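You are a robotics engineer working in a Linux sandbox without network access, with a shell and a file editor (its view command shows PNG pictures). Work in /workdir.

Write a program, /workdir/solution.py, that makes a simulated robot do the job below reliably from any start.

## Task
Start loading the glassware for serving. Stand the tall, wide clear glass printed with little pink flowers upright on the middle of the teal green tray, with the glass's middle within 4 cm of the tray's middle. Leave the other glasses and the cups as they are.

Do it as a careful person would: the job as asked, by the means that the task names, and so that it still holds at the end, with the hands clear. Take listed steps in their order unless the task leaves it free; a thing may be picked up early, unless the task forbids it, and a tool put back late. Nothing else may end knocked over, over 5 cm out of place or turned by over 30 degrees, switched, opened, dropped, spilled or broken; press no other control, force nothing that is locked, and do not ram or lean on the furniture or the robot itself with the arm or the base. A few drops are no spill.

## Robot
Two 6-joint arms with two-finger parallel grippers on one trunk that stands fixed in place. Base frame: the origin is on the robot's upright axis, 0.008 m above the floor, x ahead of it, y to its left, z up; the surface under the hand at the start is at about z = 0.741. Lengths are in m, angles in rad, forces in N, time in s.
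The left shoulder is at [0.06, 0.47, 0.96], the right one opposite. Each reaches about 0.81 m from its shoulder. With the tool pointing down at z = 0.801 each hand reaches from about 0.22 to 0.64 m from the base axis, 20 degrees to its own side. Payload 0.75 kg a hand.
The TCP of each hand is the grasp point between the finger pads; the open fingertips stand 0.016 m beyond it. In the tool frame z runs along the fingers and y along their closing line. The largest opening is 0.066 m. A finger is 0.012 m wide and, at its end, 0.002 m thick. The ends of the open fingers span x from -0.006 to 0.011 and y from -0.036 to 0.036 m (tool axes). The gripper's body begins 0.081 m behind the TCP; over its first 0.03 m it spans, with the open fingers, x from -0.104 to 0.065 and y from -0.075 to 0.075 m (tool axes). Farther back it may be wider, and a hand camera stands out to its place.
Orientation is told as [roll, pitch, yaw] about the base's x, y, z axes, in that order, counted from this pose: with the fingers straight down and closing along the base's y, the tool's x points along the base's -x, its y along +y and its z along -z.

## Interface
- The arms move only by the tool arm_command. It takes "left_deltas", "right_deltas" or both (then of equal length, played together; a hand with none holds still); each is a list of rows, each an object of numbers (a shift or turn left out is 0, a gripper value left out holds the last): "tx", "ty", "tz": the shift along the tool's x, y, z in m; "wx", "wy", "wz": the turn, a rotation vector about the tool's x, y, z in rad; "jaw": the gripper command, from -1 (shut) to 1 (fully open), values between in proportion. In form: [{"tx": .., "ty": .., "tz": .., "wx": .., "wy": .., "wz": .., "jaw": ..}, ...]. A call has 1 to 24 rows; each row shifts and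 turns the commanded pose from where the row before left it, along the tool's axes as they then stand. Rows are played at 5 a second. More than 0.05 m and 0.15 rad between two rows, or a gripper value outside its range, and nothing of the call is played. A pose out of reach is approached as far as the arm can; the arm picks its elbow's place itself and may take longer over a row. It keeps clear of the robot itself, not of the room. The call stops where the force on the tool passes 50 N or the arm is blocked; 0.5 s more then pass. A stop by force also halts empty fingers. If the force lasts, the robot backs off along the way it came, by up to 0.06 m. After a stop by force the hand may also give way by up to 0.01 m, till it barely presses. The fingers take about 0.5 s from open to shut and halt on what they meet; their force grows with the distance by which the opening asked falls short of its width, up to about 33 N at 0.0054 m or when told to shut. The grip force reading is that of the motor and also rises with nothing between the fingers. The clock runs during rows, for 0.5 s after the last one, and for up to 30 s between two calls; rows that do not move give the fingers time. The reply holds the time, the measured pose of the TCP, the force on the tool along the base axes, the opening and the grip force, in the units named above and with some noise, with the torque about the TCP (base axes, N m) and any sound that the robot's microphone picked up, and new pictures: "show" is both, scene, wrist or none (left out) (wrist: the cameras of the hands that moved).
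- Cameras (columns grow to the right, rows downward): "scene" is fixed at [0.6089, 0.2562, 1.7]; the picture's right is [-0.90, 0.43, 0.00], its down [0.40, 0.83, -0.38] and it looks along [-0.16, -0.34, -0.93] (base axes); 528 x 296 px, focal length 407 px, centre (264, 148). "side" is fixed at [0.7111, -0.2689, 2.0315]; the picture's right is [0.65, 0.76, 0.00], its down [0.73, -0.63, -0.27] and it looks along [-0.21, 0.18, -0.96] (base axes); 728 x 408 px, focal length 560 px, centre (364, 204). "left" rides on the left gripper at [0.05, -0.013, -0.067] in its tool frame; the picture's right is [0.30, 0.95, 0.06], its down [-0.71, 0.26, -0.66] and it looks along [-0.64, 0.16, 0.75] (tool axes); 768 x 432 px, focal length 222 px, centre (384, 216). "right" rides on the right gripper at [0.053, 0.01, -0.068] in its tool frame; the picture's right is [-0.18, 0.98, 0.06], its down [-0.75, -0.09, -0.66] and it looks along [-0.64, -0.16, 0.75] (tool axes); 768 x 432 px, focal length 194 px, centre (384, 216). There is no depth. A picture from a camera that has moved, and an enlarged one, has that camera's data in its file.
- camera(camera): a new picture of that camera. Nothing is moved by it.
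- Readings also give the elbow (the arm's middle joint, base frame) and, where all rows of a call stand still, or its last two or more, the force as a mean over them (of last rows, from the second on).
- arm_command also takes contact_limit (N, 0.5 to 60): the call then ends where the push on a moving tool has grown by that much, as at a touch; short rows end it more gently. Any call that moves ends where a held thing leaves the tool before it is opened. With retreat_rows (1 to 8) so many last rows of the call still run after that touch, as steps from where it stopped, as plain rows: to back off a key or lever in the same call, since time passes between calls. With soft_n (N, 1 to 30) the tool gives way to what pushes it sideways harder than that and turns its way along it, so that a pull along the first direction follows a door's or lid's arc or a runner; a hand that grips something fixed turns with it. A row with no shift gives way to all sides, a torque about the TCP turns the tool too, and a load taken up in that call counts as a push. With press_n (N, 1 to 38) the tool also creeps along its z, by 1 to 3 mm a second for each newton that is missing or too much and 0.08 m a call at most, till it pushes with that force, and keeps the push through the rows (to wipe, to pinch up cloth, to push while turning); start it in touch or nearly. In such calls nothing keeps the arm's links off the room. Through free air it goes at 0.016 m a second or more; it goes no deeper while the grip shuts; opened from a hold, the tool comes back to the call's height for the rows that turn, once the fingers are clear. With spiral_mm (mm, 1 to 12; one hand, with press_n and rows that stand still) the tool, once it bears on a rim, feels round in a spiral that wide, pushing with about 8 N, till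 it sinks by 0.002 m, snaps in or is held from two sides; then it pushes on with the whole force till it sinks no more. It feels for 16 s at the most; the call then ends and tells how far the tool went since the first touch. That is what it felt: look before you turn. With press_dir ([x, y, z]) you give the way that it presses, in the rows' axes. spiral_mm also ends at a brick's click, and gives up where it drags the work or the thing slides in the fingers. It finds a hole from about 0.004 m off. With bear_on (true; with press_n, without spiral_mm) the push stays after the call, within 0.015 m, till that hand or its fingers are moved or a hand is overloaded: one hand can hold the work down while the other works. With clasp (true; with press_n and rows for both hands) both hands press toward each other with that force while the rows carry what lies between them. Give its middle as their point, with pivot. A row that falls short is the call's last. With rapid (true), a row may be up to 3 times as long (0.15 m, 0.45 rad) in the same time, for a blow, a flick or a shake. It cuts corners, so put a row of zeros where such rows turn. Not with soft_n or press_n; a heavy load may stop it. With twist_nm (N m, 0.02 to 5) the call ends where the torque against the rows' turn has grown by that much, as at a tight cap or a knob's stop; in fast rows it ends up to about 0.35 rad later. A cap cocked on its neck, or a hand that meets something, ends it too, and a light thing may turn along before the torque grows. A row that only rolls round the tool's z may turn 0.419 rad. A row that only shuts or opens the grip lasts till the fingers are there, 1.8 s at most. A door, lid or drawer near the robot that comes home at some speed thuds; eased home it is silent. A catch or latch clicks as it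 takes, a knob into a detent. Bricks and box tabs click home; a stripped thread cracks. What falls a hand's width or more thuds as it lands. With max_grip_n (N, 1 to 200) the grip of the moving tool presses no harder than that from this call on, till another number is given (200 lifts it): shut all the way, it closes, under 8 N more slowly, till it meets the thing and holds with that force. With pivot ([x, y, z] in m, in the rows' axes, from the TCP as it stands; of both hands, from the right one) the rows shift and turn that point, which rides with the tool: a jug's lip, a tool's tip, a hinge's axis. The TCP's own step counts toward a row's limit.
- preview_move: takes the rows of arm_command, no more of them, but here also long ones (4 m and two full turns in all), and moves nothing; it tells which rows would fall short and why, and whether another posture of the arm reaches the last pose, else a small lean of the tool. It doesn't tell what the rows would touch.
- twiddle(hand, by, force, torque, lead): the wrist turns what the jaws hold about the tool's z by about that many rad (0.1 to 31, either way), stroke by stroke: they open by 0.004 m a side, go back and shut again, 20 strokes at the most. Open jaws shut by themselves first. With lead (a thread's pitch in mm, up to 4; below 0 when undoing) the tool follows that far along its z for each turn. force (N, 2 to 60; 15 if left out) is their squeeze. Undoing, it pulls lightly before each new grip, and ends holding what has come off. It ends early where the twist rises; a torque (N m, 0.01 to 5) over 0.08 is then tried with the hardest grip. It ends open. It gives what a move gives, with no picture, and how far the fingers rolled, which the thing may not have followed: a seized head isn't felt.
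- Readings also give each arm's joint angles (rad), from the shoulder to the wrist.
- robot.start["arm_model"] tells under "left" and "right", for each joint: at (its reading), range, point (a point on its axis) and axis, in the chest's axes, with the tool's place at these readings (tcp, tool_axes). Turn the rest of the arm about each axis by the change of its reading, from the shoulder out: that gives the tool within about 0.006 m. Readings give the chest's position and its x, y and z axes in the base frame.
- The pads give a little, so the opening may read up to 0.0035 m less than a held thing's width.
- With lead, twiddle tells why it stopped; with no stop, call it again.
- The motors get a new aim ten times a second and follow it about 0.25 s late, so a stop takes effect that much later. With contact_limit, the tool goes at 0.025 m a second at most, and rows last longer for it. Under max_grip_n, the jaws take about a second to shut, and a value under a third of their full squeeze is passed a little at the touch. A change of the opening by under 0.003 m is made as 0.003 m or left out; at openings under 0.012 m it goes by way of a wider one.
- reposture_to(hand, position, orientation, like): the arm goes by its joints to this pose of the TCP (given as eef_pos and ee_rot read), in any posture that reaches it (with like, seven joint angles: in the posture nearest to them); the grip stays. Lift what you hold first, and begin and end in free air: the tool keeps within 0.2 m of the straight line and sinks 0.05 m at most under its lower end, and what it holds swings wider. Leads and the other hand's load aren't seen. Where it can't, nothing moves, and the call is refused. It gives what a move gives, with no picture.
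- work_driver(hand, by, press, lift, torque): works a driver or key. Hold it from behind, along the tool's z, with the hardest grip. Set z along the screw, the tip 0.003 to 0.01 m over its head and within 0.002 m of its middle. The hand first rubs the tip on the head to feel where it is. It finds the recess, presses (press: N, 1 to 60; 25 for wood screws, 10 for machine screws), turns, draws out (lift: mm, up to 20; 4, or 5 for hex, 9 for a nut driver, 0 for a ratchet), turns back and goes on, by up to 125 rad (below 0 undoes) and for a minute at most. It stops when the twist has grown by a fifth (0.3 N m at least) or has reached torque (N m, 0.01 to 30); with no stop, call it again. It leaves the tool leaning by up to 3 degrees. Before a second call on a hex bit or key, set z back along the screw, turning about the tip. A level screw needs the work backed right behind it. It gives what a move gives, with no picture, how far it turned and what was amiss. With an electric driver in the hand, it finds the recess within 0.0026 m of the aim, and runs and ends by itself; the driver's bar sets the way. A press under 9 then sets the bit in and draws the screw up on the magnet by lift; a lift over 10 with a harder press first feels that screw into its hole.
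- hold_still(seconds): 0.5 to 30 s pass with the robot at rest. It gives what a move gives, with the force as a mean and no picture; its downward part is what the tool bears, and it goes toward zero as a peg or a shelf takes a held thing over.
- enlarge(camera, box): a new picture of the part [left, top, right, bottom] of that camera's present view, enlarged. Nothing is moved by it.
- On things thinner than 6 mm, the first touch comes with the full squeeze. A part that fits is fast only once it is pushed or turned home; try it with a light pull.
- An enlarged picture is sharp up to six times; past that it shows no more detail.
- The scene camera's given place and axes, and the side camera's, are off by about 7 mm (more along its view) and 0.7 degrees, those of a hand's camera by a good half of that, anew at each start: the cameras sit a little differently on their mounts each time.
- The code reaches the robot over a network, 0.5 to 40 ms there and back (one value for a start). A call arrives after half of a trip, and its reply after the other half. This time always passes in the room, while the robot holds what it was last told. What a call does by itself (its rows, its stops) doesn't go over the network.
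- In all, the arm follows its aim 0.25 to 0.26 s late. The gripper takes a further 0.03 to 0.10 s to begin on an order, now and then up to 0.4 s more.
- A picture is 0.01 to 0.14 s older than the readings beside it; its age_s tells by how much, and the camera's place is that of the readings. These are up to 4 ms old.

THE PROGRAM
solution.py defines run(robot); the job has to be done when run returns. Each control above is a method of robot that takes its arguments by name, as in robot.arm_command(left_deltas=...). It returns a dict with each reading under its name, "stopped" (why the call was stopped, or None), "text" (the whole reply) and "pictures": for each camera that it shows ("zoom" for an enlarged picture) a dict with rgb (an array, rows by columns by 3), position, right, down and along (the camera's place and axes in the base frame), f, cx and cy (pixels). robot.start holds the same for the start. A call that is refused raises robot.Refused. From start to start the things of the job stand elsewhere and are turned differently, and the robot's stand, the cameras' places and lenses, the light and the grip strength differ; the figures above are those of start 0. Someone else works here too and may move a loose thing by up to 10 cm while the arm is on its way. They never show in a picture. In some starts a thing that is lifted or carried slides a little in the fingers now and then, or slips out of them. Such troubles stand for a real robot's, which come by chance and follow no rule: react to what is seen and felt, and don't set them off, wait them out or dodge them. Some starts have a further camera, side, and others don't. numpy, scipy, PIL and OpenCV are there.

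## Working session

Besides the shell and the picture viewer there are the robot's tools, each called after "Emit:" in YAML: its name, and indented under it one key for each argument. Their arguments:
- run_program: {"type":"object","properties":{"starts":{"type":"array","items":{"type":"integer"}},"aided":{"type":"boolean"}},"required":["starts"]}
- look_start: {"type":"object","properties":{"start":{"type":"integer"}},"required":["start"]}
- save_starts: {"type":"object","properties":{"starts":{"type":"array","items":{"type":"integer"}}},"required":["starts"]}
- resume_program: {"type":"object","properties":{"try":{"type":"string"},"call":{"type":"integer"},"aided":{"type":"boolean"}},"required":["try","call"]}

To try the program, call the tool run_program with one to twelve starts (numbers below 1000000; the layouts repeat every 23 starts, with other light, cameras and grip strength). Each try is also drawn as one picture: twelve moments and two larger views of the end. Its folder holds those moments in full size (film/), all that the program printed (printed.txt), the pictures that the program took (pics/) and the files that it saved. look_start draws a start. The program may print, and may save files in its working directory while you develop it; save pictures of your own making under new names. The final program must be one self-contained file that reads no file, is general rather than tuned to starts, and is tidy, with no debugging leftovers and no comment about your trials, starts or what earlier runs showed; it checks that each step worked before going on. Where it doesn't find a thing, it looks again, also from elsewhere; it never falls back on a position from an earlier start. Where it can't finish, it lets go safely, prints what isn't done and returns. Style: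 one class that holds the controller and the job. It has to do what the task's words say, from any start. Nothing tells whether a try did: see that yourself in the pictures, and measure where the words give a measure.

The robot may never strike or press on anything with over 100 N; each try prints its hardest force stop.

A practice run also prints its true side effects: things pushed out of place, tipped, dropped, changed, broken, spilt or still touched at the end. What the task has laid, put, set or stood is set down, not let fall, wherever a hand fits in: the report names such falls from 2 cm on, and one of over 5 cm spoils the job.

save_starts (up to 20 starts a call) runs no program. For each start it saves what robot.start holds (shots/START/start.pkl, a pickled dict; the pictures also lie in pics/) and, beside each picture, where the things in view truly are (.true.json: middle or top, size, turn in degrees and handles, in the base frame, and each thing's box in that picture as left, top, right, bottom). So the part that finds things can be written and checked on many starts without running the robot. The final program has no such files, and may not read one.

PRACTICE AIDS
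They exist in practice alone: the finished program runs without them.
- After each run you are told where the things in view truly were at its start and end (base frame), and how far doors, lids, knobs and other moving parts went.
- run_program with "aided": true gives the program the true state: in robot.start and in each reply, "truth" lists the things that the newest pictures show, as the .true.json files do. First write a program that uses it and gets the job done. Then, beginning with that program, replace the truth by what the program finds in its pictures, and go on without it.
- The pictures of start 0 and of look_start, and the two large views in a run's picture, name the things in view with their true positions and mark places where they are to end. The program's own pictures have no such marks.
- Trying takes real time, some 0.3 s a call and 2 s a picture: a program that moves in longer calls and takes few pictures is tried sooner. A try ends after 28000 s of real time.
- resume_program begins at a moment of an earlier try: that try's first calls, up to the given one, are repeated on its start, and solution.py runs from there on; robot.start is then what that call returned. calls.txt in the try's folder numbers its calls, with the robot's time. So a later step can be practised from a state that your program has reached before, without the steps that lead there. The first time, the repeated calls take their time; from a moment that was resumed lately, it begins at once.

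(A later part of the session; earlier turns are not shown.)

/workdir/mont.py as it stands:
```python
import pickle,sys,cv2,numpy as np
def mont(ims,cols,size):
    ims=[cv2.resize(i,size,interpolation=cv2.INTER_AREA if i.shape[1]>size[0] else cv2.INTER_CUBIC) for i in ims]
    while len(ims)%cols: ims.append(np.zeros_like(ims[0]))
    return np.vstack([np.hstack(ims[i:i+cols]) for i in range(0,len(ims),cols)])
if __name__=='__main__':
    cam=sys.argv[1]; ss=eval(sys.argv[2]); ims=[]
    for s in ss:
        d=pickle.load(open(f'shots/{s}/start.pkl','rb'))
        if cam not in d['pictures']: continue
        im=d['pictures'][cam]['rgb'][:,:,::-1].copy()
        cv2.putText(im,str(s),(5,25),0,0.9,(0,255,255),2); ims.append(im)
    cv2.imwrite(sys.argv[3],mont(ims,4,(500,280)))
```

```bash
cd /workdir && cat dev/rec.py dev/trace.py notes.sh lg.py data.py; ls runs
```

```text
class Rec:
    """Development recorder."""
    def __init__(s,robot,drop=()):
        import copy
        s.r=robot; s.start=dict(robot.start); s.Refused=robot.Refused; s.log=[]; s.truth=robot.start.get('truth'); s.notes=[]
        s.keep('start',{},robot.start)
        s.start['pictures']={k:v for k,v in robot.start['pictures'].items() if k not in drop}
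    def keep(s,name,kw,r):
        import cv2
        r=dict(r); r['pictures']={k:{**v,'rgb':cv2.imencode('.png',v['rgb'])[1]} for k,v in (r.get('pictures') or {}).items()}
        if r.get('truth'): s.truth=r['truth']
        s.log.append((name,kw,r))
    def note(s,*a): s.notes.append('[%d] '%(len(s.log)-1)+' '.join(map(str,a)))
    def __getattr__(s,name):
        def f(**kw):
            r=getattr(s.r,name)(**kw); s.keep(name,kw,r)
            if r.get('stopped'): s.note('STOPPED',r['stopped'])
            for k in r:
                if 'sound' in k or 'heard' in k: s.note('SOUND',k,r[k])
            return r
        return f
    def save(s):
        import pickle
        pickle.dump(s.log,open('log.pkl','wb')); open('notes.txt','w').write('\n'.join(s.notes)+'\n')

def run(robot):
    import time,traceback
    np.set_printoptions(precision=3,suppress=True,linewidth=200)
    rb=Rec(robot,DROP); J=GlassServer(rb)
    def mm(v): return (np.asarray(v)*1e3).round().astype(int)
    def truth():
        g=[t for t in (rb.truth or []) if t['name']=='floral glass']
        return g[0] if g else None
    def show(name,a,r):
        g=truth(); tt=f"| true {g['centre']} tilt {g['tilt']}" if g else ''
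        if name=='survey':
            rb.note('survey',r.centre,'r %.4f'%r.radius,'way',r.way,[(s.view['name'],round(s.tray.cover,2),round(s.glass.cover,2),s.glass.flowers) for s in r.sights],tt,g and (g['foot_top_z'],g['size'][1]/2))
        elif name=='plan_pinch': rb.note('plan',r.hand,r.side,np.degrees([r.lean,r.heading,r.last_heading]).round(),{k:int(v*1e3) for k,v in vars(r).items() if k in('gap','room','spare')})
        elif name=='plan_route': rb.note('route mid',mm(r[0][30]-r[0][-1]/2),'lift',mm(r[1]))
        elif name in('rim_in_hand','approach'):
            h=a[0] if name=='rim_in_hand' else a[1].hand; p,R=J.pose(h)
            if not r: return rb.note(name,'NONE',mm(p),tt)
            n=R@r.normal; c=p+tilt_to(n).T@R@r.centre
            rb.note(name[:3],'tcp',mm(p),'op',J.readings[h+'_opening'],'c',mm(r.centre),'d',mm(r.centre-a[1].centre) if name=='rim_in_hand' else '%.4f'%r.radius,'n',np.degrees(n[:2]).round().astype(int),'cov',round(getattr(r,'cover',0),2),'err',mm(c-[*g['centre'][:2],g['centre'][2]+g['size'][2]/2]) if g and not g['tilt'] else '',tt)
        else: h=a[0] if isinstance(a[0],str) else a[1].hand; rb.note(name,'done',mm(J.pose(h)[0]),J.readings['time'])
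    def wrap(name):
        f=getattr(J,name)
        def g(*a,**k):
            try: r=f(*a,**k)
            except RuntimeError as e: rb.note(name,'RAISED',e); raise
            try: show(name,a,r)
            except Exception: rb.note(traceback.format_exc())
            return r
        setattr(J,name,g)
    for n in 'survey plan_pinch plan_route rim_in_hand approach carry set_down let_go'.split(): wrap(n)
    try: J.serve()
    finally: rb.save()
#!/bin/bash
# notes.sh [grep pattern] [run number]
cd /workdir/runs; N=${2:-$(ls | tail -1 | cut -c1-3)}
for d in $(ls -d ${N}_* | sort -t t -k3 -n); do echo "== $d"; grep -E "${1:-.}" $d/notes.txt | sed -E 's/ +/ /g; s/\[ /[/g'; done
import pickle,cv2,numpy as np,sys
from mont import mont
def load(run):
    L=pickle.load(open(f'/workdir/runs/{run}/log.pkl','rb'))
    return L
def pic(e,name=None):
    P=e[2]['pictures']; v=dict(P[name] if name else next(iter(P.values()))); v['rgb']=cv2.imdecode(v['rgb'],1); return v
if __name__=='__main__':
    L=load(sys.argv[1]); ims=[]
    for i in eval(sys.argv[2]):
        if not L[i][2]['pictures']: continue
        im=pic(L[i])['rgb'][:,:,::-1].copy(); im=(255*(im/255.)**0.7).astype(np.uint8); cv2.putText(im,str(i),(5,25),0,0.9,(0,255,255),2); ims.append(im)
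    c=int(sys.argv[3]) if len(sys.argv)>3 else 2
    cv2.imwrite('v/a.png',mont(ims,c,(1400//c,788//c)))
import pickle,json,glob,numpy as np
def shot(s):
    d=pickle.load(open(f'/workdir/shots/{s}/start.pkl','rb')); return d,truth(s)
def truth(s):
    T={}
    for k in range(s%23,60,23):
      for f in glob.glob(f'/workdir/shots/{k}/pics/*.true.json'):
        for t in json.load(open(f))['things']:
            if k==s or t['name'] in('floral glass','tray green'): T[(t['name'],tuple(t.get('centre',t.get('top'))))]=t
    return list(T.values())
def get(T,n): return [t for t in T if t['name']==n][0]
003_start0
004_start0
004_start17
005_start0
006_start0
006_start1
006_start17
006_start3
006_start33
008_start0
008_start3
```

Emit:
run_program:
  starts: [1,2,4,5,6,7,8,9,10,12,17,18]
  aided: true

```text
start 1: the program ran to its end; ended at 283 s after 130 calls; force stops 0; side effects: glass floral tipped; picture: runs/009_start1/film.png
truly, at the start (base frame, m): floral glass middle [0.393, -0.061, 0.727], turned 28.0 degrees; tray green top [0.618, 0.107, 0.67], turned 89.0 degrees; slim glass middle [0.398, -0.143, 0.732], turned -21.0 degrees; faceted glass middle [0.399, -0.21, 0.723], turned 54.0 degrees; plastic cup middle [0.327, -0.269, 0.713], turned -54.0 degrees; mint plastic cup middle [0.457, -0.3, 0.713], turned -111.0 degrees; plain highball glass middle [0.347, 0.01, 0.731], turned -21.0 degrees; pale grey plastic cup middle [0.521, -0.339, 0.713], turned 89.0 degrees; short glass middle [0.365, 0.262, 0.708], turned 100.0 degrees; dimpled glass middle [0.486, 0.295, 0.705], turned 104.0 degrees; tray middle [0.616, -0.15, 0.677], turned 89.0 degrees; plastic cup middle [0.428, -0.385, 0.713], turned -71.0 degrees; short glass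 middle [0.369, 0.167, 0.708], turned 122.0 degrees; short glass middle [0.377, 0.368, 0.708], turned 104.0 degrees; short glass middle [0.358, 0.087, 0.708], turned 123.0 degrees; dimpled glass middle [0.466, 0.382, 0.705], turned 104.0 degrees
truly, at the end (base frame, m): floral glass middle [0.419, -0.022, 0.709], turned 47.0 degrees; tray green top [0.629, 0.115, 0.67], turned 89.0 degrees; water jug middle [0.327, 0.69, 0.746], turned 59.0 degrees; coaster middle [0.302, 0.563, 0.669], turned 98.0 degrees; dimpled glass middle [0.412, 0.461, 0.705], turned 79.0 degrees; short glass middle [0.377, 0.368, 0.708], turned 104.0 degrees; coaster middle [0.432, 0.564, 0.669], turned 89.0 degrees
Setback: the left arm was stopped: stopped in row 12 (left hand): the held thing left the tool; the commanded pose is now the measured one.
Setback: no upright flowered glass is to be seen.
Setback: no upright flowered glass is to be seen.
Not done: the flowered glass isn't seen standing on the middle of the teal tray.

start 2: the program ran to its end; ended at 207 s after 132 calls; force stops 0; side effects: glass floral tipped; glass tall was pushed out of place; floral glass was let fall 3 cm into its place; picture: runs/009_start2/film.png
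truly, at the start (base frame, m): floral glass middle [0.421, -0.048, 0.779], turned 35.0 degrees; tray green top [0.648, 0.128, 0.716], turned 89.0 degrees; slim glass middle [0.386, -0.13, 0.784], turned -18.0 degrees; faceted glass middle [0.412, -0.21, 0.774], turned 54.0 degrees; short glass middle [0.425, 0.168, 0.758], turned 104.0 degrees; short glass middle [0.338, 0.132, 0.758], turned 130.0 degrees; short glass middle [0.371, 0.283, 0.758], turned 66.0 degrees; plain highball glass middle [0.357, 0.026, 0.783], turned -21.0 degrees; plastic cup middle [0.355, -0.296, 0.763], turned -153.0 degrees; mint plastic cup middle [0.474, -0.306, 0.763], turned -111.0 degrees; dimpled glass middle [0.508, 0.33, 0.755], turned 104.0 degrees; short glass middle [0.348, 0.389, 0.758], turned 65.0 degrees; dimpled glass middle [0.487, 0.423, 0.755], turned 104.0 degrees; pale grey plastic cup middle [0.542, -0.349, 0.763], turned 89.0 degrees; plastic cup middle [0.442, -0.397, 0.763], turned -71.0 degrees; tray middle [0.644, -0.147, 0.723], turned 89.0 degrees
truly, at the end (base frame, m): floral glass middle [0.343, -0.016, 0.749], turned -54.0 degrees; tray green top [0.648, 0.128, 0.716], turned 89.0 degrees; short glass middle [0.348, 0.389, 0.758], turned 65.0 degrees; dimpled glass middle [0.429, 0.508, 0.755], turned 79.0 degrees; water jug middle [0.34, 0.753, 0.801], turned 59.0 degrees; coaster middle [0.312, 0.617, 0.715], turned 98.0 degrees; plastic cup middle [0.442, -0.397, 0.763], turned -71.0 degrees; dimpled glass middle [0.487, 0.423, 0.755], turned 104.0 degrees; short glass middle [0.371, 0.283, 0.758], turned 66.0 degrees; coaster middle [0.451, 0.618, 0.715], turned 89.0 degrees; dimpled glass middle [0.526, 0.519, 0.755], turned 54.0 degrees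; plastic cup middle [0.355, -0.296, 0.763], turned -153.0 degrees; navy plastic cup middle [0.525, -0.444, 0.763], turned -111.0 degrees
Setback: the left arm was stopped: stopped in row 6 (left hand): the held thing left the tool; the commanded pose is now the measured one.
Setback: no upright flowered glass is to be seen.
Not done: the flowered glass isn't seen standing on the middle of the teal tray.

start 4: the program ran to its end; ended at 206 s after 134 calls; force stops 0; side effects: glass floral tipped; picture: runs/009_start4/film.png
truly, at the start (base frame, m): floral glass middle [0.402, -0.059, 0.708], turned 41.0 degrees; tray green top [0.587, 0.127, 0.652], turned 95.0 degrees; slim glass middle [0.404, -0.135, 0.713], turned -14.0 degrees; faceted glass middle [0.366, -0.21, 0.704], turned 84.0 degrees; plain highball glass middle [0.339, 0.006, 0.712], turned -14.0 degrees; plastic cup middle [0.366, -0.293, 0.693], turned -108.0 degrees; mint plastic cup middle [0.478, -0.278, 0.693], turned -104.0 degrees; dimpled glass middle [0.441, 0.292, 0.687], turned 111.0 degrees; short glass middle [0.37, 0.169, 0.69], turned 112.0 degrees; short glass middle [0.333, 0.259, 0.69], turned 130.0 degrees; pale grey plastic cup middle [0.543, -0.308, 0.693], turned 96.0 degrees; plastic cup middle [0.46, -0.363, 0.693], turned -64.0 degrees; dimpled glass middle [0.553, 0.316, 0.687], turned 18.0 degrees; dimpled glass middle [0.413, 0.372, 0.687], turned 111.0 degrees; short glass middle [0.326, 0.092, 0.69], turned 91.0 degrees; short glass middle [0.329, 0.35, 0.69], turned 111.0 degrees
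truly, at the end (base frame, m): floral glass middle [0.619, 0.103, 0.686], turned 93.0 degrees; tray green top [0.606, 0.144, 0.652], turned 95.0 degrees; water jug middle [0.246, 0.651, 0.726], turned 66.0 degrees; coaster middle [0.237, 0.527, 0.651], turned 105.0 degrees; dimpled glass middle [0.352, 0.442, 0.687], turned 86.0 degrees; plastic cup middle [0.366, -0.293, 0.693], turned -108.0 degrees; coaster middle [0.36, 0.543, 0.651], turned 96.0 degrees; plastic cup middle [0.46, -0.363, 0.693], turned -64.0 degrees
Setback: the glass's rim isn't where it was.
Setback: no upright flowered glass is to be seen.
Not done: the flowered glass isn't seen standing on the middle of the teal tray.

start 5: the program ran to its end; ended at 72 s after 53 calls; force stops 0; side effects: none; picture: runs/009_start5/film.png
truly, at the start (base frame, m): floral glass middle [0.436, -0.028, 0.819], turned 7.0 degrees; tray green top [0.69, 0.14, 0.753], turned 85.0 degrees; slim glass middle [0.417, -0.119, 0.826], turned -26.0 degrees; short glass middle [0.423, 0.127, 0.798], turned 99.0 degrees; plain highball glass middle [0.377, 0.057, 0.824], turned -26.0 degrees; short glass middle [0.46, 0.198, 0.798], turned 99.0 degrees; faceted glass middle [0.404, -0.215, 0.815], turned 12.0 degrees; short glass middle [0.453, 0.315, 0.798], turned 123.0 degrees; plastic cup middle [0.339, -0.302, 0.799], turned -100.0 degrees; mint plastic cup middle [0.467, -0.3, 0.799], turned -116.0 degrees; dimpled glass middle [0.562, 0.358, 0.794], turned 99.0 degrees; plastic cup middle [0.425, -0.391, 0.799], turned -76.0 degrees; short glass middle [0.388, 0.465, 0.798], turned 122.0 degrees; pale grey plastic cup middle [0.533, -0.35, 0.799], turned 84.0 degrees; dimpled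 glass middle [0.548, 0.456, 0.794], turned 99.0 degrees; tray middle [0.69, 0.14, 0.76], turned 85.0 degrees
truly, at the end (base frame, m): floral glass middle [0.669, 0.135, 0.824], turned -5.0 degrees; tray green top [0.69, 0.14, 0.753], turned 85.0 degrees; plastic cup middle [0.339, -0.302, 0.799], turned -100.0 degrees; short glass middle [0.388, 0.465, 0.798], turned 122.0 degrees; plastic cup middle [0.425, -0.391, 0.799], turned -76.0 degrees; faceted glass middle [0.404, -0.215, 0.815], turned 12.0 degrees; mint plastic cup middle [0.467, -0.3, 0.799], turned -116.0 degrees; dimpled glass middle [0.496, 0.55, 0.794], turned 74.0 degrees; coaster middle [0.385, 0.675, 0.751], turned 93.0 degrees; navy plastic cup middle [0.506, -0.447, 0.799], turned -116.0 degrees; slim glass middle [0.417, -0.119, 0.826], turned -26.0 degrees; pale grey plastic cup middle [0.533, -0.35, 0.799], turned 84.0 degrees; water jug middle [0.427, 0.814, 0.846], turned 54.0 degrees; short glass middle [0.453, 0.315, 0.798], turned 123.0 degrees; dimpled glass middle [0.548, 0.456, 0.794], turned 99.0 degrees
The flowered glass stands 2.0 cm from the teal tray's middle.

start 6: the program ran to its end; ended at 75 s after 48 calls; force stops 0; side effects: none; picture: runs/009_start6/film.png
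truly, at the start (base frame, m): floral glass middle [0.446, -0.028, 0.822], turned 43.0 degrees; tray green top [0.659, 0.181, 0.757], turned 96.0 degrees; slim glass middle [0.43, -0.13, 0.828], turned -40.0 degrees; plain highball glass middle [0.372, 0.035, 0.827], turned -13.0 degrees; faceted glass middle [0.462, -0.202, 0.818], turned 62.0 degrees; short glass middle [0.372, 0.216, 0.801], turned 56.0 degrees; short glass middle [0.402, 0.114, 0.801], turned 112.0 degrees; plastic cup middle [0.441, -0.301, 0.806], turned -109.0 degrees; short glass middle [0.385, 0.327, 0.801], turned 115.0 degrees; mint plastic cup middle [0.539, -0.293, 0.806], turned -103.0 degrees; short glass middle [0.319, 0.436, 0.801], turned 85.0 degrees; dimpled glass middle [0.486, 0.371, 0.797], turned 112.0 degrees; plastic cup middle [0.519, -0.392, 0.806], turned -63.0 degrees; pale grey plastic cup middle [0.615, -0.327, 0.806], turned 97.0 degrees; dimpled glass middle [0.451, 0.464, 0.797], turned 112.0 degrees; tray middle [0.693, -0.104, 0.764], turned 96.0 degrees
truly, at the end (base frame, m): floral glass middle [0.667, 0.179, 0.827], turned 44.0 degrees; tray green top [0.659, 0.181, 0.757], turned 96.0 degrees; water jug middle [0.254, 0.786, 0.851], turned 67.0 degrees; coaster middle [0.243, 0.641, 0.756], turned 106.0 degrees; dimpled glass middle [0.379, 0.544, 0.797], turned 87.0 degrees; plastic cup middle [0.441, -0.301, 0.806], turned -109.0 degrees; short glass middle [0.319, 0.436, 0.801], turned 85.0 degrees; coaster middle [0.387, 0.661, 0.756], turned 97.0 degrees; plastic cup middle [0.519, -0.392, 0.806], turned -63.0 degrees; dimpled glass middle [0.479, 0.57, 0.797], turned 62.0 degrees; faceted glass middle [0.462, -0.202, 0.818], turned 62.0 degrees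; dimpled glass middle [0.451, 0.464, 0.797], turned 112.0 degrees; mint plastic cup middle [0.539, -0.293, 0.806], turned -103.0 degrees; slim glass middle [0.43, -0.13, 0.828], turned -40.0 degrees; short glass middle [0.385, 0.327, 0.801], turned 115.0 degrees
The flowered glass stands 1.0 cm from the teal tray's middle.

start 7: the program ran to its end; ended at 65 s after 45 calls; force stops 0; side effects: none; picture: runs/009_start7/film.png
truly, at the start (base frame, m): floral glass middle [0.37, -0.054, 0.807], turned 34.0 degrees; tray green top [0.612, 0.151, 0.744], turned 92.0 degrees; slim glass middle [0.34, -0.146, 0.813], turned 9.0 degrees; faceted glass middle [0.392, -0.214, 0.803], turned 58.0 degrees; plain highball glass middle [0.32, 0.027, 0.812], turned -17.0 degrees; short glass middle [0.335, 0.203, 0.787], turned 151.0 degrees; plastic cup middle [0.367, -0.327, 0.792], turned -127.0 degrees; short glass middle [0.354, 0.305, 0.787], turned 76.0 degrees; short glass middle [0.355, 0.102, 0.787], turned 108.0 degrees; mint plastic cup middle [0.462, -0.309, 0.792], turned -107.0 degrees; dimpled glass middle [0.455, 0.35, 0.783], turned 108.0 degrees; short glass middle [0.281, 0.428, 0.787], turned 95.0 degrees; plastic cup middle [0.435, -0.405, 0.792], turned -67.0 degrees; dimpled glass middle [0.427, 0.444, 0.783], turned 108.0 degrees; pale grey plastic cup middle [0.535, -0.348, 0.792], turned 93.0 degrees; dimpled glass middle [0.561, 0.366, 0.783], turned 33.0 degrees
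truly, at the end (base frame, m): floral glass middle [0.622, 0.145, 0.812], turned 25.0 degrees; tray green top [0.612, 0.151, 0.744], turned 92.0 degrees; short glass middle [0.281, 0.428, 0.787], turned 95.0 degrees; plastic cup middle [0.367, -0.327, 0.792], turned -127.0 degrees; dimpled glass middle [0.361, 0.528, 0.783], turned 83.0 degrees; dimpled glass middle [0.427, 0.444, 0.783], turned 108.0 degrees; plastic cup middle [0.435, -0.405, 0.792], turned -67.0 degrees; short glass middle [0.354, 0.305, 0.787], turned 76.0 degrees; faceted glass middle [0.392, -0.214, 0.803], turned 58.0 degrees; dimpled glass middle [0.461, 0.547, 0.783], turned 58.0 degrees; slim glass middle [0.34, -0.146, 0.813], turned 9.0 degrees; coaster middle [0.234, 0.633, 0.743], turned 102.0 degrees; mint plastic cup middle [0.462, -0.309, 0.792], turned -107.0 degrees; dimpled glass middle [0.455, 0.35, 0.783], turned 108.0 degrees; water jug middle [0.254, 0.776, 0.833], turned 63.0 degrees; coaster middle [0.377, 0.643, 0.743], turned 93.0 degrees
The flowered glass stands 1.1 cm from the teal tray's middle.

start 8: the program ran to its end; ended at 263 s after 131 calls; force stops 0; side effects: glass floral tipped; picture: runs/009_start8/film.png
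truly, at the start (base frame, m): floral glass middle [0.382, -0.093, 0.791], turned 36.0 degrees; tray green top [0.608, 0.106, 0.729], turned 93.0 degrees; slim glass middle [0.39, -0.184, 0.796], turned -16.0 degrees; faceted glass middle [0.397, -0.256, 0.787], turned 59.0 degrees; short glass middle [0.379, 0.127, 0.771], turned 109.0 degrees; short glass middle [0.356, 0.053, 0.771], turned 109.0 degrees; plain highball glass middle [0.322, -0.021, 0.795], turned -16.0 degrees; short glass middle [0.352, 0.276, 0.771], turned 109.0 degrees; mint plastic cup middle [0.447, -0.346, 0.775], turned -131.0 degrees; plastic cup middle [0.335, -0.367, 0.775], turned -49.0 degrees; dimpled glass middle [0.45, 0.298, 0.767], turned 109.0 degrees; pale grey plastic cup middle [0.54, -0.386, 0.775], turned 94.0 degrees; plastic cup middle [0.443, -0.443, 0.775], turned -66.0 degrees; short glass middle [0.28, 0.4, 0.771], turned 148.0 degrees; dimpled glass middle [0.421, 0.39, 0.767], turned 109.0 degrees; dimpled glass middle [0.554, 0.315, 0.767], turned 34.0 degrees
truly, at the end (base frame, m): floral glass middle [0.73, 0.06, 0.766], turned -176.0 degrees; tray green top [0.633, 0.098, 0.729], turned 93.0 degrees; water jug middle [0.246, 0.713, 0.817], turned 64.0 degrees; dimpled glass middle [0.355, 0.472, 0.767], turned 84.0 degrees; short glass middle [0.28, 0.4, 0.771], turned 148.0 degrees; coaster middle [0.229, 0.573, 0.728], turned 103.0 degrees; coaster middle [0.369, 0.586, 0.728], turned 94.0 degrees; dimpled glass middle [0.453, 0.492, 0.767], turned 59.0 degrees; dimpled glass middle [0.421, 0.39, 0.767], turned 109.0 degrees; plastic cup middle [0.335, -0.367, 0.775], turned -49.0 degrees; short glass middle [0.352, 0.276, 0.771], turned 109.0 degrees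; plastic cup middle [0.443, -0.443, 0.775], turned -66.0 degrees; dimpled glass middle [0.45, 0.298, 0.767], turned 109.0 degrees; dimpled glass middle [0.542, 0.419, 0.767], turned 109.0 degrees
Setback: nothing bears the glass.
Setback: no upright flowered glass is to be seen.
Setback: no upright flowered glass is to be seen.
Not done: the flowered glass isn't seen standing on the middle of the teal tray.

start 9: the program ran to its end; ended at 66 s after 43 calls; force stops 0; side effects: none; picture: runs/009_start9/film.png
truly, at the start (base frame, m): floral glass middle [0.372, -0.035, 0.815], turned 25.0 degrees; tray green top [0.626, 0.145, 0.754], turned 88.0 degrees; slim glass middle [0.371, -0.131, 0.821], turned -22.0 degrees; faceted glass middle [0.372, -0.206, 0.811], turned 53.0 degrees; short glass middle [0.385, 0.199, 0.795], turned 87.0 degrees; plain highball glass middle [0.318, 0.041, 0.82], turned -22.0 degrees; short glass middle [0.359, 0.114, 0.795], turned 103.0 degrees; short glass middle [0.373, 0.312, 0.795], turned 107.0 degrees; plastic cup middle [0.302, -0.313, 0.801], turned -72.0 degrees; mint plastic cup middle [0.424, -0.3, 0.801], turned -90.0 degrees; dimpled glass middle [0.478, 0.355, 0.792], turned 103.0 degrees; short glass middle [0.303, 0.438, 0.795], turned 114.0 degrees; dimpled glass middle [0.457, 0.452, 0.792], turned 103.0 degrees; dimpled glass middle [0.585, 0.363, 0.792], turned 28.0 degrees; pale grey plastic cup middle [0.505, -0.351, 0.801], turned 88.0 degrees; plastic cup middle [0.401, -0.401, 0.801], turned -72.0 degrees
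truly, at the end (base frame, m): floral glass middle [0.624, 0.132, 0.82], turned 11.0 degrees; tray green top [0.626, 0.145, 0.754], turned 88.0 degrees; plastic cup middle [0.302, -0.313, 0.801], turned -72.0 degrees; short glass middle [0.303, 0.438, 0.795], turned 114.0 degrees; plastic cup middle [0.401, -0.401, 0.801], turned -72.0 degrees; dimpled glass middle [0.398, 0.541, 0.792], turned 78.0 degrees; mint plastic cup middle [0.424, -0.3, 0.801], turned -90.0 degrees; coaster middle [0.278, 0.656, 0.753], turned 97.0 degrees; navy plastic cup middle [0.486, -0.45, 0.801], turned -112.0 degrees; dimpled glass middle [0.457, 0.452, 0.792], turned 103.0 degrees; water jug middle [0.309, 0.798, 0.84], turned 58.0 degrees; faceted glass middle [0.372, -0.206, 0.811], turned 53.0 degrees; pale grey plastic cup middle [0.505, -0.351, 0.801], turned 88.0 degrees; short glass middle [0.373, 0.312, 0.795], turned 107.0 degrees; dimpled glass middle [0.5, 0.552, 0.792], turned 53.0 degrees; coaster middle [0.423, 0.656, 0.753], turned 88.0 degrees
The flowered glass stands 1.1 cm from the teal tray's middle.

start 10: the program ran to its end; ended at 60 s after 41 calls; force stops 0; side effects: none; picture: runs/009_start10/film.png
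truly, at the start (base frame, m): floral glass middle [0.387, 0.183, 0.715], turned 73.0 degrees; tray green top [0.427, 0.454, 0.658], turned 132.0 degrees; short glass middle [0.28, 0.273, 0.696], turned 148.0 degrees; short glass middle [0.231, 0.336, 0.696], turned 138.0 degrees; tray middle [0.427, 0.454, 0.664], turned 132.0 degrees; plain highball glass middle [0.3, 0.202, 0.719], turned 23.0 degrees; dimpled glass middle [0.206, 0.499, 0.693], turned 148.0 degrees; slim glass middle [0.418, 0.109, 0.721], turned 42.0 degrees; dimpled glass middle [0.269, 0.57, 0.693], turned 73.0 degrees; short glass middle [0.15, 0.428, 0.696], turned 148.0 degrees; faceted glass middle [0.486, 0.08, 0.711], turned 98.0 degrees; plastic cup middle [0.531, -0.007, 0.699], turned -66.0 degrees; dimpled glass middle [0.134, 0.547, 0.693], turned 148.0 degrees; short glass middle [0.079, 0.477, 0.696], turned 148.0 degrees; tray middle [0.6, 0.269, 0.664], turned 132.0 degrees; dimpled glass middle [0.202, 0.636, 0.693], turned 148.0 degrees
truly, at the end (base frame, m): floral glass middle [0.43, 0.45, 0.719], turned 65.0 degrees; tray green top [0.427, 0.454, 0.658], turned 132.0 degrees; dimpled glass middle [0.269, 0.57, 0.693], turned 73.0 degrees; dimpled glass middle [0.206, 0.499, 0.693], turned 148.0 degrees; dimpled glass middle [0.202, 0.636, 0.693], turned 148.0 degrees; dimpled glass middle [0.134, 0.547, 0.693], turned 148.0 degrees; dimpled glass middle [0.271, 0.707, 0.693], turned 148.0 degrees; dimpled glass middle [0.098, 0.637, 0.693], turned 98.0 degrees; short glass middle [0.15, 0.428, 0.696], turned 148.0 degrees; dimpled glass middle [0.367, 0.678, 0.693], turned 80.0 degrees; short glass middle [0.079, 0.477, 0.696], turned 148.0 degrees
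The flowered glass stands 0.4 cm from the teal tray's middle.

start 12: the program ran to its end; ended at 66 s after 49 calls; force stops 0; side effects: none; picture: runs/009_start12/film.png
truly, at the start (base frame, m): floral glass middle [0.359, -0.129, 0.794], turned 28.0 degrees; tray green top [0.606, 0.026, 0.73], turned 83.0 degrees; slim glass middle [0.34, -0.221, 0.8], turned -27.0 degrees; faceted glass middle [0.334, -0.294, 0.79], turned 48.0 degrees; plain highball glass middle [0.302, -0.049, 0.799], turned -27.0 degrees; short glass middle [0.384, 0.088, 0.773], turned 98.0 degrees; short glass middle [0.348, 0.019, 0.773], turned 98.0 degrees; short glass middle [0.383, 0.207, 0.773], turned 49.0 degrees; mint plastic cup middle [0.387, -0.398, 0.778], turned -117.0 degrees; plastic cup middle [0.282, -0.404, 0.778], turned -122.0 degrees; tray middle [0.575, -0.253, 0.737], turned 83.0 degrees; dimpled glass middle [0.485, 0.244, 0.769], turned 98.0 degrees; pale grey plastic cup middle [0.451, -0.447, 0.778], turned 83.0 degrees; short glass middle [0.374, 0.335, 0.773], turned 98.0 degrees; plastic cup middle [0.345, -0.487, 0.778], turned -77.0 degrees; dimpled glass middle [0.473, 0.34, 0.769], turned 98.0 degrees
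truly, at the end (base frame, m): floral glass middle [0.601, 0.017, 0.798], turned 19.0 degrees; tray green top [0.606, 0.025, 0.73], turned 83.0 degrees; plastic cup middle [0.345, -0.487, 0.778], turned -77.0 degrees; short glass middle [0.374, 0.335, 0.773], turned 98.0 degrees; plastic cup middle [0.282, -0.404, 0.778], turned -122.0 degrees; dimpled glass middle [0.422, 0.432, 0.769], turned 73.0 degrees; navy plastic cup middle [0.424, -0.542, 0.778], turned -117.0 degrees; short glass middle [0.383, 0.207, 0.773], turned 49.0 degrees; dimpled glass middle [0.473, 0.34, 0.769], turned 98.0 degrees; coaster middle [0.316, 0.554, 0.729], turned 92.0 degrees; mint plastic cup middle [0.387, -0.398, 0.778], turned -117.0 degrees; olive plastic cup middle [0.489, -0.595, 0.778], turned -77.0 degrees; pale grey plastic cup middle [0.451, -0.447, 0.778], turned 83.0 degrees; dimpled glass middle [0.485, 0.244, 0.769], turned 98.0 degrees; water jug middle [0.357, 0.69, 0.814], turned 53.0 degrees; dimpled glass middle [0.523, 0.434, 0.769], turned 48.0 degrees
The flowered glass stands 1.0 cm from the teal tray's middle.

start 17: the program ran to its end; ended at 116 s after 74 calls; force stops 0; side effects: tray green was pushed out of place; tumbler green was pushed out of place; tumbler pink was pushed out of place; tumbler aqua was pushed out of place; picture: runs/009_start17/film.png
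truly, at the start (base frame, m): floral glass middle [0.336, 0.858, 0.827], turned 121.0 degrees; tray green top [0.13, 1.093, 0.765], turned -180.0 degrees; plain highball glass middle [0.26, 0.797, 0.832], turned 72.0 degrees
truly, at the end (base frame, m): floral glass middle [0.121, 1.112, 0.827], turned 99.0 degrees; tray green top [-0.026, 1.218, 0.765], turned 163.0 degrees; short glass middle [0.091, 0.854, 0.807], turned 174.0 degrees; short glass middle [0.184, 0.833, 0.807], turned -163.0 degrees; plain highball glass middle [0.26, 0.797, 0.832], turned 72.0 degrees; short glass middle [-0.028, 0.838, 0.807], turned -179.0 degrees; dimpled glass middle [-0.084, 0.935, 0.803], turned -145.0 degrees; slim glass middle [0.429, 0.863, 0.833], turned 72.0 degrees; tray middle [-0.026, 1.218, 0.772], turned 163.0 degrees; tray middle [0.426, 1.119, 0.772], turned -180.0 degrees; dimpled glass middle [-0.162, 0.908, 0.803], turned -163.0 degrees; faceted glass middle [0.504, 0.868, 0.823], turned 147.0 degrees; dimpled glass middle [-0.199, 1.029, 0.803], turned -157.0 degrees; short glass middle [-0.16, 0.777, 0.807], turned -140.0 degrees
Setback: the glass's rim isn't where it was.
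Setback: the glass's rim isn't where it was.
Not done: the flowered glass isn't seen standing on the middle of the teal tray.

start 18: the program ran to its end; ended at 149 s after 103 calls; force stops 0; side effects: none; picture: runs/009_start18/film.png
truly, at the start (base frame, m): floral glass middle [0.492, -0.035, 0.824], turned 43.0 degrees; tray green top [0.708, 0.176, 0.76], turned 96.0 degrees; short glass middle [0.473, 0.186, 0.803], turned 112.0 degrees; short glass middle [0.453, 0.11, 0.803], turned 112.0 degrees; plain highball glass middle [0.423, 0.031, 0.829], turned -13.0 degrees; short glass middle [0.444, 0.303, 0.803], turned 117.0 degrees; short glass middle [0.347, 0.411, 0.803], turned 61.0 degrees; dimpled glass middle [0.537, 0.364, 0.8], turned 112.0 degrees; slim glass middle [0.501, -0.131, 0.831], turned -13.0 degrees; plastic cup middle [0.443, -0.291, 0.808], turned -66.0 degrees; faceted glass middle [0.512, -0.204, 0.82], turned 62.0 degrees; dimpled glass middle [0.502, 0.457, 0.8], turned 112.0 degrees; dimpled glass middle [0.641, 0.387, 0.8], turned 37.0 degrees; tray middle [0.708, 0.176, 0.767], turned 96.0 degrees; dimpled glass middle [0.431, 0.536, 0.8], turned 87.0 degrees; dimpled glass middle [0.624, 0.493, 0.8], turned 112.0 degrees
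truly, at the end (base frame, m): floral glass middle [0.71, 0.169, 0.829], turned 35.0 degrees; tray green top [0.708, 0.176, 0.76], turned 96.0 degrees; short glass middle [0.473, 0.186, 0.803], turned 112.0 degrees; dimpled glass middle [0.537, 0.364, 0.8], turned 112.0 degrees; short glass middle [0.444, 0.303, 0.803], turned 117.0 degrees; dimpled glass middle [0.641, 0.387, 0.8], turned 37.0 degrees; short glass middle [0.453, 0.11, 0.803], turned 112.0 degrees; tray middle [0.708, 0.176, 0.767], turned 96.0 degrees; dimpled glass middle [0.502, 0.457, 0.8], turned 112.0 degrees; plain highball glass middle [0.423, 0.031, 0.829], turned -13.0 degrees; dimpled glass middle [0.624, 0.493, 0.8], turned 112.0 degrees; plastic cup middle [0.443, -0.291, 0.808], turned -66.0 degrees; dimpled glass middle [0.767, 0.405, 0.8], turned 52.0 degrees; short glass middle [0.347, 0.411, 0.803], turned 61.0 degrees; dimpled glass middle [0.734, 0.511, 0.8], turned 112.0 degrees; dimpled glass middle [0.53, 0.562, 0.8], turned 62.0 degrees
Setback: the flowered glass is out of reach.
Setback: the flowered glass is out of reach.
Not done: the flowered glass isn't seen standing on the middle of the teal tray.
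```

```bash
cd /workdir && for s in 1 2 4 8 17; do echo == $s; cat runs/009_start$s/notes.txt | sed -E 's/ +/ /g; s/\[ /[/g' | cut -c1-230; done
```

```text
== 1
[9] survey [0.392 -0.06 0.791] r 0.0380 way [0.219 0.167 -0. ] [('side', 1.0, 1.0, 13), ('scene', 1.0, 0.92, 27)] | true [0.393, -0.061, 0.727] tilt 0 ([0.667, 0.787], 0.0385)
[9] plan left 1 [15. -78. -83.] {'gap': 24, 'room': 30, 'spare': 5}
[13] app tcp [342 -49 888] op 0.036 c [2 39 107] d 0.0383 n [-3 -1] cov 0 err [-6 -1 -2] | true [0.393, -0.061, 0.727] tilt 0
[15] rim tcp [342 -55 829] op 0.036 c [-6 39 49] d [-2 -1 0] n [-3 -1] cov 0.75 err [-6 -3 -1] | true [0.393, -0.061, 0.727] tilt 0
[17] rim tcp [346 -66 797] op 0.036 c [-4 40 16] d [0 0 0] n [-2 0] cov 0.75 err [-5 -3 -1] | true [0.393, -0.061, 0.727] tilt 0
[19] rim tcp [349 -73 766] op 0.036 c [-3 41 -16] d [0 0 0] n [-2 -1] cov 0.7 err [-5 -3 -1] | true [0.393, -0.061, 0.727] tilt 0
[21] rim tcp [350 -75 773] op 0.036 c [1 40 -10] d [0 0 0] n [-2 -2] cov 0.72 err [-5 -3 -1] | true [0.393, -0.061, 0.727] tilt 0
[23] rim tcp [352 -75 775] op 0.036 c [1 39 -8] d [0 0 0] n [-2 -1] cov 0.73 err [-5 -3 -1] | true [0.393, -0.061, 0.727] tilt 0
[25] rim tcp [352 -76 776] op 0.0024 c [0 41 -4] d [0 2 4] n [-5 1] cov 0.63 err | true [0.391, -0.061, 0.727] tilt 1
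[25] route mid [-18 -20 0] lift 34
[27] rim tcp [346 -71 809] op 0.0024 c [7 33 8] d [7 -7 12] n [2 1] cov 0.6 err | true [0.38, -0.055, 0.738] tilt 4
[28] STOPPED stopped in row 12 (left hand): the held thing left the tool; the commanded pose is now the measured one
[28] carry RAISED the left arm was stopped: stopped in row 12 (left hand): the held thing left the tool; the commanded pose is now the measured one
[31] let_go done [510 77 921] 56.7
[83] survey RAISED no upright flowered glass is to be seen
[130] survey RAISED no upright flowered glass is to be seen
== 2
[21] survey [0.424 -0.049 0.85 ] r 0.0415 way [0.221 0.18 -0. ] [('right', 1.0, 1.0, 23)] | true [0.421, -0.048, 0.779] tilt 0 ([0.712, 0.845], 0.0425)
[21] plan left 1 [20. -75. -70.] {'gap': 19, 'room': 35, 'spare': 0}
[25] app tcp [380 -25 948] op 0.036 c [-4 25 109] d 0.0415 n [-4 0] cov 0 err [-6 -4 1] | true [0.421, -0.048, 0.779] tilt 0
[27] rim tcp [377 -44 903] op 0.036 c [2 29 63] d [-1 0 0] n [-4 -1] cov 0.67 err [-5 -6 1] | true [0.421, -0.048, 0.779] tilt 0
[29] rim tcp [372 -62 873] op 0.036 c [7 43 31] d [-1 0 1] n [-5 0] cov 0.67 err [-5 -7 -1] | true [0.421, -0.048, 0.779] tilt 0
[31] rim tcp [378 -75 850] op 0.036 c [12 43 5] d [0 1 0] n [-5 0] cov 0.85 err [-3 -7 -1] | true [0.421, -0.048, 0.779] tilt 0
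[33] rim tcp [358 -78 819] op 0.0361 c [-1 53 -19] d [-5 -13 3] n [-2 -3] cov 0.6 err [-6 -7 -2] | true [0.411, -0.055, 0.779] tilt 0
[35] rim tcp [361 -74 816] op 0.036 c [-5 46 -25] d [2 -2 -2] n [-4 -1] cov 0.62 err [-4 -6 -1] | true [0.407, -0.055, 0.779] tilt 0
[37] rim tcp [362 -73 816] op 0.0031 c [-7 44 -24] d [-2 -2 1] n [-7 2] cov 0.58 err | true [0.401, -0.057, 0.779] tilt 2
[37] route mid [2 2 0] lift 36
[39] rim tcp [357 -66 816] op 0.0031 c [-7 41 -26] d [0 -3 -2] n [-5 -1] cov 0.6 err | true [0.395, -0.048, 0.78] tilt 3
[40] carry done [357 -66 816] 60.6
[41] rim tcp [357 -66 816] op 0.0031 c [-8 44 -24] d [-1 0 0] n [-5 -1] cov 0.67 err | true [0.395, -0.048, 0.78] tilt 3
[46] set_down done [357 -68 817] 65.2
[49] let_go done [354 -63 833] 68.8
[61] survey [0.325 0.001 0.854] r 0.0428 way [0.315 0.12 -0. ] [('scene', 0.98, 1.0, 18)] | true [0.332, 0.007, 0.779] tilt 0 ([0.712, 0.845], 0.0425)
[61] plan left 1 [20. -60. -61.] {'gap': 34, 'room': 112, 'spare': -2}
[64] app tcp [270 1 967] op 0.0361 c [10 48 132] d 0.0433 n [-5 -1] cov 0 err [-4 -9 -6] | true [0.332, 0.007, 0.779] tilt 0
[66] rim tcp [278 -13 896] op 0.0361 c [4 43 60] d [-3 0 -2] n [-3 -1] cov 0.7 err [-2 -11 -2] | true [0.332, 0.007, 0.779] tilt 0
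[68] rim tcp [288 -22 865] op 0.0361 c [4 44 25] d [0 1 0] n [-5 -1] cov 0.72 err [-2 -10 -3] | true [0.332, 0.007, 0.779] tilt 0
[70] rim tcp [296 -29 837] op 0.0361 c [5 43 -4] d [0 1 -1] n [-3 -1] cov 0.67 err [-1 -9 -1] | true [0.332, 0.007, 0.779] tilt 0
[72] rim tcp [297 -30 836] op 0.0041 c [-5 40 -3] d [-10 -4 1] n [-6 -4] cov 0.53 err | true [0.34, -0.001, 0.781] tilt 5
[72] route mid [-37 -39 0] lift 36
[74] rim tcp [292 -21 863] op 0.004 c [-5 40 -3] d [0 0 0] n [-5 -3] cov 0.63 err | true [0.333, 0.007, 0.806] tilt 3
[75] STOPPED stopped in row 6 (left hand): the held thing left the tool; the commanded pose is now the measured one
[75] carry RAISED the left arm was stopped: stopped in row 6 (left hand): the held thing left the tool; the commanded pose is now the measured one
[78] let_go done [326 2 978] 110.4
[132] survey RAISED no upright flowered glass is to be seen
== 4
[13] survey [0.397 -0.066 0.766] r 0.0381 way [0.183 0.188 -0. ] [('scene', 0.87, 1.0, 13)] | true [0.402, -0.059, 0.708] tilt 0 ([0.649, 0.768], 0.0385)
[13] plan left -1 [15. -28. -24.] {'gap': 27, 'room': 23, 'spare': 17}
[17] app tcp [405 -11 863] op 0.036 c [9 -39 98] d 0.0382 n [-5 -1] cov 0 err [-12 1 3] | true [0.402, -0.059, 0.708] tilt 0
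[19] rim tcp [396 -10 815] op 0.036 c [-4 -45 50] d [0 -3 -1] n [-5 -1] cov 0.75 err [-14 -2 4] | true [0.402, -0.059, 0.708] tilt 0
[21] rim tcp [401 -19 782] op 0.036 c [-6 -42 16] d [-1 0 1] n [-5 -3] cov 0.72 err [-13 -2 5] | true [0.402, -0.059, 0.708] tilt 0
[23] rim tcp [409 -27 753] op 0.036 c [-4 -38 -17] d [-1 3 -1] n [-6 0] cov 0.67 err [-9 -6 4] | true [0.401, -0.054, 0.708] tilt 0
[25] rim tcp [410 -25 749] op 0.036 c [9 -31 -24] d [14 10 -5] n [-7 2] cov 0.7 err [-10 -3 5] | true [0.394, -0.042, 0.708] tilt 0
[27] rim tcp [407 -14 767] op 0.036 c [8 -39 -3] d [3 -1 0] n [-7 1] cov 0.8 err [-13 -2 4] | true [0.394, -0.042, 0.708] tilt 0
[29] rim tcp [407 -12 766] op 0.0034 c [6 -37 -4] d [-2 3 -1] n [-8 2] cov 0.68 err | true [0.396, -0.038, 0.708] tilt 1
[29] route mid [2 2 0] lift 34
[31] rim tcp [402 -13 794] op 0.0025 c [9 -36 10] d [3 1 14] n [-5 -3] cov 0.63 err | true [0.391, -0.039, 0.721] tilt 3
[32] carry done [580 172 799] 49.5
[33] rim tcp [580 172 799] op 0.0023 c [9 -35 9] d [3 1 13] n [-5 -1] cov 0.65 err | true [0.571, 0.139, 0.729] tilt 2
[42] set_down done [585 170 782] 57.1
[45] let_go done [557 191 887] 62.2
[56] survey [0.572 0.132 0.761] r 0.0382 way [0.028 0.002 -0. ] [('side', 1.0, 1.0, 15)] | true [0.578, 0.138, 0.712] tilt 0 ([0.652, 0.771], 0.0385)
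[56] plan left 1 [15. -53. -62.] {'gap': 88, 'room': 36, 'spare': 19}
[60] app tcp [527 123 862] op 0.0367 c [4 43 89] d 0.0379 n [-4 -2] cov 0 err [-7 -1 3] | true [0.578, 0.138, 0.712] tilt 0
[62] rim tcp [529 122 821] op 0.0367 c [-2 37 50] d [-1 -2 -1] n [-4 -1] cov 0.83 err [-7 -2 5] | true [0.578, 0.138, 0.712] tilt 0
[64] rim tcp [532 118 786] op 0.0367 c [-7 42 16] d [-1 0 2] n [-3 -3] cov 0.82 err [-6 -3 3] | true [0.578, 0.138, 0.712] tilt 0
[66] rim tcp [552 106 778] op 0.0367 c [-9 42 11] d [-21 9 7] n [-4 -2] cov 0.78 err [-6 -4 3] | true [0.599, 0.126, 0.712] tilt 0
[69] let_go done [522 120 864] 95.8
[134] survey RAISED no upright flowered glass is to be seen
== 8
[8] survey [0.371 -0.088 0.857] r 0.0415 way [0.224 0.195 -0. ] [('side', 1.0, 0.97, 15), ('scene', 0.92, 1.0, 8)] | true [0.382, -0.093, 0.791] tilt 0 ([0.725, 0.856], 0.042)
[8] plan left 1 [20. -71. -74.] {'gap': 21, 'room': 21, 'spare': 28}
[12] app tcp [311 -78 951] op 0.0361 c [1 52 103] d 0.0415 n [-2 -1] cov 0 err [-6 4 -1] | true [0.382, -0.093, 0.791] tilt 0
[14] rim tcp [324 -88 899] op 0.0361 c [-1 45 51] d [-1 1 0] n [-1 -1] cov 0.75 err [-5 3 0] | true [0.382, -0.093, 0.791] tilt 0
[16] rim tcp [333 -97 866] op 0.0361 c [-3 44 15] d [0 1 0] n [-2 -1] cov 0.73 err [-4 3 -1] | true [0.382, -0.093, 0.791] tilt 0
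[18] rim tcp [342 -107 834] op 0.0361 c [-2 42 -18] d [0 0 0] n [-1 -2] cov 0.77 err [-5 4 0] | true [0.382, -0.093, 0.791] tilt 0
[20] rim tcp [340 -108 845] op 0.0361 c [2 43 -9] d [-1 1 0] n [-2 -1] cov 0.77 err [-3 3 0] | true [0.382, -0.093, 0.791] tilt 0
[22] rim tcp [341 -107 842] op 0.0361 c [1 41 -12] d [1 -1 0] n [-1 -2] cov 0.77 err [-4 4 0] | true [0.382, -0.093, 0.791] tilt 0
[24] rim tcp [340 -106 841] op 0.003 c [-1 36 -14] d [-1 -5 -2] n [-5 -3] cov 0.68 err | true [0.38, -0.093, 0.793] tilt 4
[24] route mid [2 2 0] lift 36
[26] rim tcp [342 -105 871] op 0.003 c [-1 36 -14] d [0 0 0] n [-3 -3] cov 0.68 err | true [0.379, -0.092, 0.821] tilt 2
[27] carry done [564 90 877] 48.9
[28] rim tcp [564 90 877] op 0.0023 c [9 32 -23] d [10 -5 -9] n [7 -4] cov 0.53 err | true [0.611, 0.056, 0.809] tilt 38
[45] set_down RAISED nothing bears the glass
[48] let_go done [552 124 886] 68.3
[90] survey RAISED no upright flowered glass is to be seen
[131] survey RAISED no upright flowered glass is to be seen
== 17
[6] survey [0.337 0.862 0.889] r 0.0427 way [-0.201 0.236 -0. ] [('scene', 0.98, 0.98, 16), ('side', 1.0, 1.0, 33)] | true [0.336, 0.858, 0.827] tilt 0 ([0.761, 0.894], 0.0425)
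[6] plan left 1 [10. 35. 33.] {'gap': 37, 'room': 147, 'spare': 13}
[10] app tcp [361 814 997] op 0.036 c [23 37 103] d 0.0427 n [1 -1] cov 0 err [-4 -12 0] | true [0.336, 0.858, 0.827] tilt 0
[12] rim tcp [354 805 945] op 0.036 c [3 44 55] d [0 2 0] n [1 -2] cov 0.72 err [-5 -11 0] | true [0.336, 0.858, 0.827] tilt 0
[14] rim tcp [355 809 921] op 0.036 c [3 43 32] d [-1 0 1] n [0 -2] cov 0.78 err [-5 -10 0] | true [0.336, 0.858, 0.827] tilt 0
[16] rim tcp [359 815 886] op 0.036 c [2 43 -4] d [-1 1 0] n [0 -1] cov 0.72 err [-4 -10 1] | true [0.336, 0.858, 0.827] tilt 0
[18] rim tcp [358 815 885] op 0.0032 c [8 36 -8] d [6 -8 -5] n [-1 -3] cov 0.63 err | true [0.335, 0.85, 0.828] tilt 2
[18] route mid [-2 2 0] lift 37
[20] rim tcp [357 822 914] op 0.004 c [12 35 14] d [4 -1 22] n [-8 7] cov 0.62 err | true [0.33, 0.851, 0.837] tilt 4
[21] carry done [162 1057 918] 34.0
[22] rim tcp [162 1057 918] op 0.0029 c [13 35 9] d [5 0 17] n [-2 3] cov 0.65 err | true [0.137, 1.087, 0.84] tilt 5
[31] set_down done [165 1060 899] 41.4
[34] let_go done [151 1043 1002] 46.5
[44] survey [0.142 1.1 0.882] r 0.0402 way [-0.165 0.124 -0. ] [('scene', 1.0, 0.63, 21)] | true [0.128, 1.096, 0.831] tilt 12 ([0.754, 0.909], 0.0425)
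[44] plan left 1 [40. 83. 76.] {'gap': 127, 'room': 75, 'spare': -34}
[48] app tcp [180 1031 962] op 0.0365 c [11 31 74] d 0.0397 n [10 -3] cov 0 err | true [0.128, 1.096, 0.831] tilt 12
[50] rim tcp [196 1029 927] op 0.0365 c [-2 43 57] d [4 5 6] n [10 -3] cov 0.82 err | true [0.128, 1.096, 0.831] tilt 12
[52] rim tcp [193 1050 892] op 0.0365 c [-8 46 19] d [-1 6 3] n [10 -2] cov 0.65 err | true [0.128, 1.097, 0.831] tilt 12
[54] rim_in_hand NONE [189 1076 869] | true [0.131, 1.112, 0.832] tilt 16
[57] let_go done [198 1018 944] 84.5
[63] survey [0.115 1.097 0.886] r 0.0428 way [-0.137 0.126 -0. ] [('scene', 1.0, 0.97, 21), ('side', 0.97, 0.8, 33)] | true [0.117, 1.091, 0.827] tilt 0 ([0.761, 0.894], 0.0425)
[63] plan left 1 [40. 85. 76.] {'gap': 124, 'room': 80, 'spare': -32}
[67] app tcp [163 1027 965] op 0.0367 c [8 39 89] d 0.0426 n [-2 -2] cov 0 err [4 -13 0] | true [0.117, 1.091, 0.827] tilt 0
[69] rim tcp [165 1039 931] op 0.0367 c [-3 44 57] d [-1 0 4] n [-2 1] cov 0.92 err [4 -8 0] | true [0.117, 1.091, 0.827] tilt 0
[71] rim tcp [165 1065 910] op 0.0367 c [-12 41 35] d [-15 -3 11] n [-1 0] cov 0.72 err [5 -10 0] | true [0.121, 1.111, 0.827] tilt 0
[74] let_go done [164 1007 985] 116.0
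```

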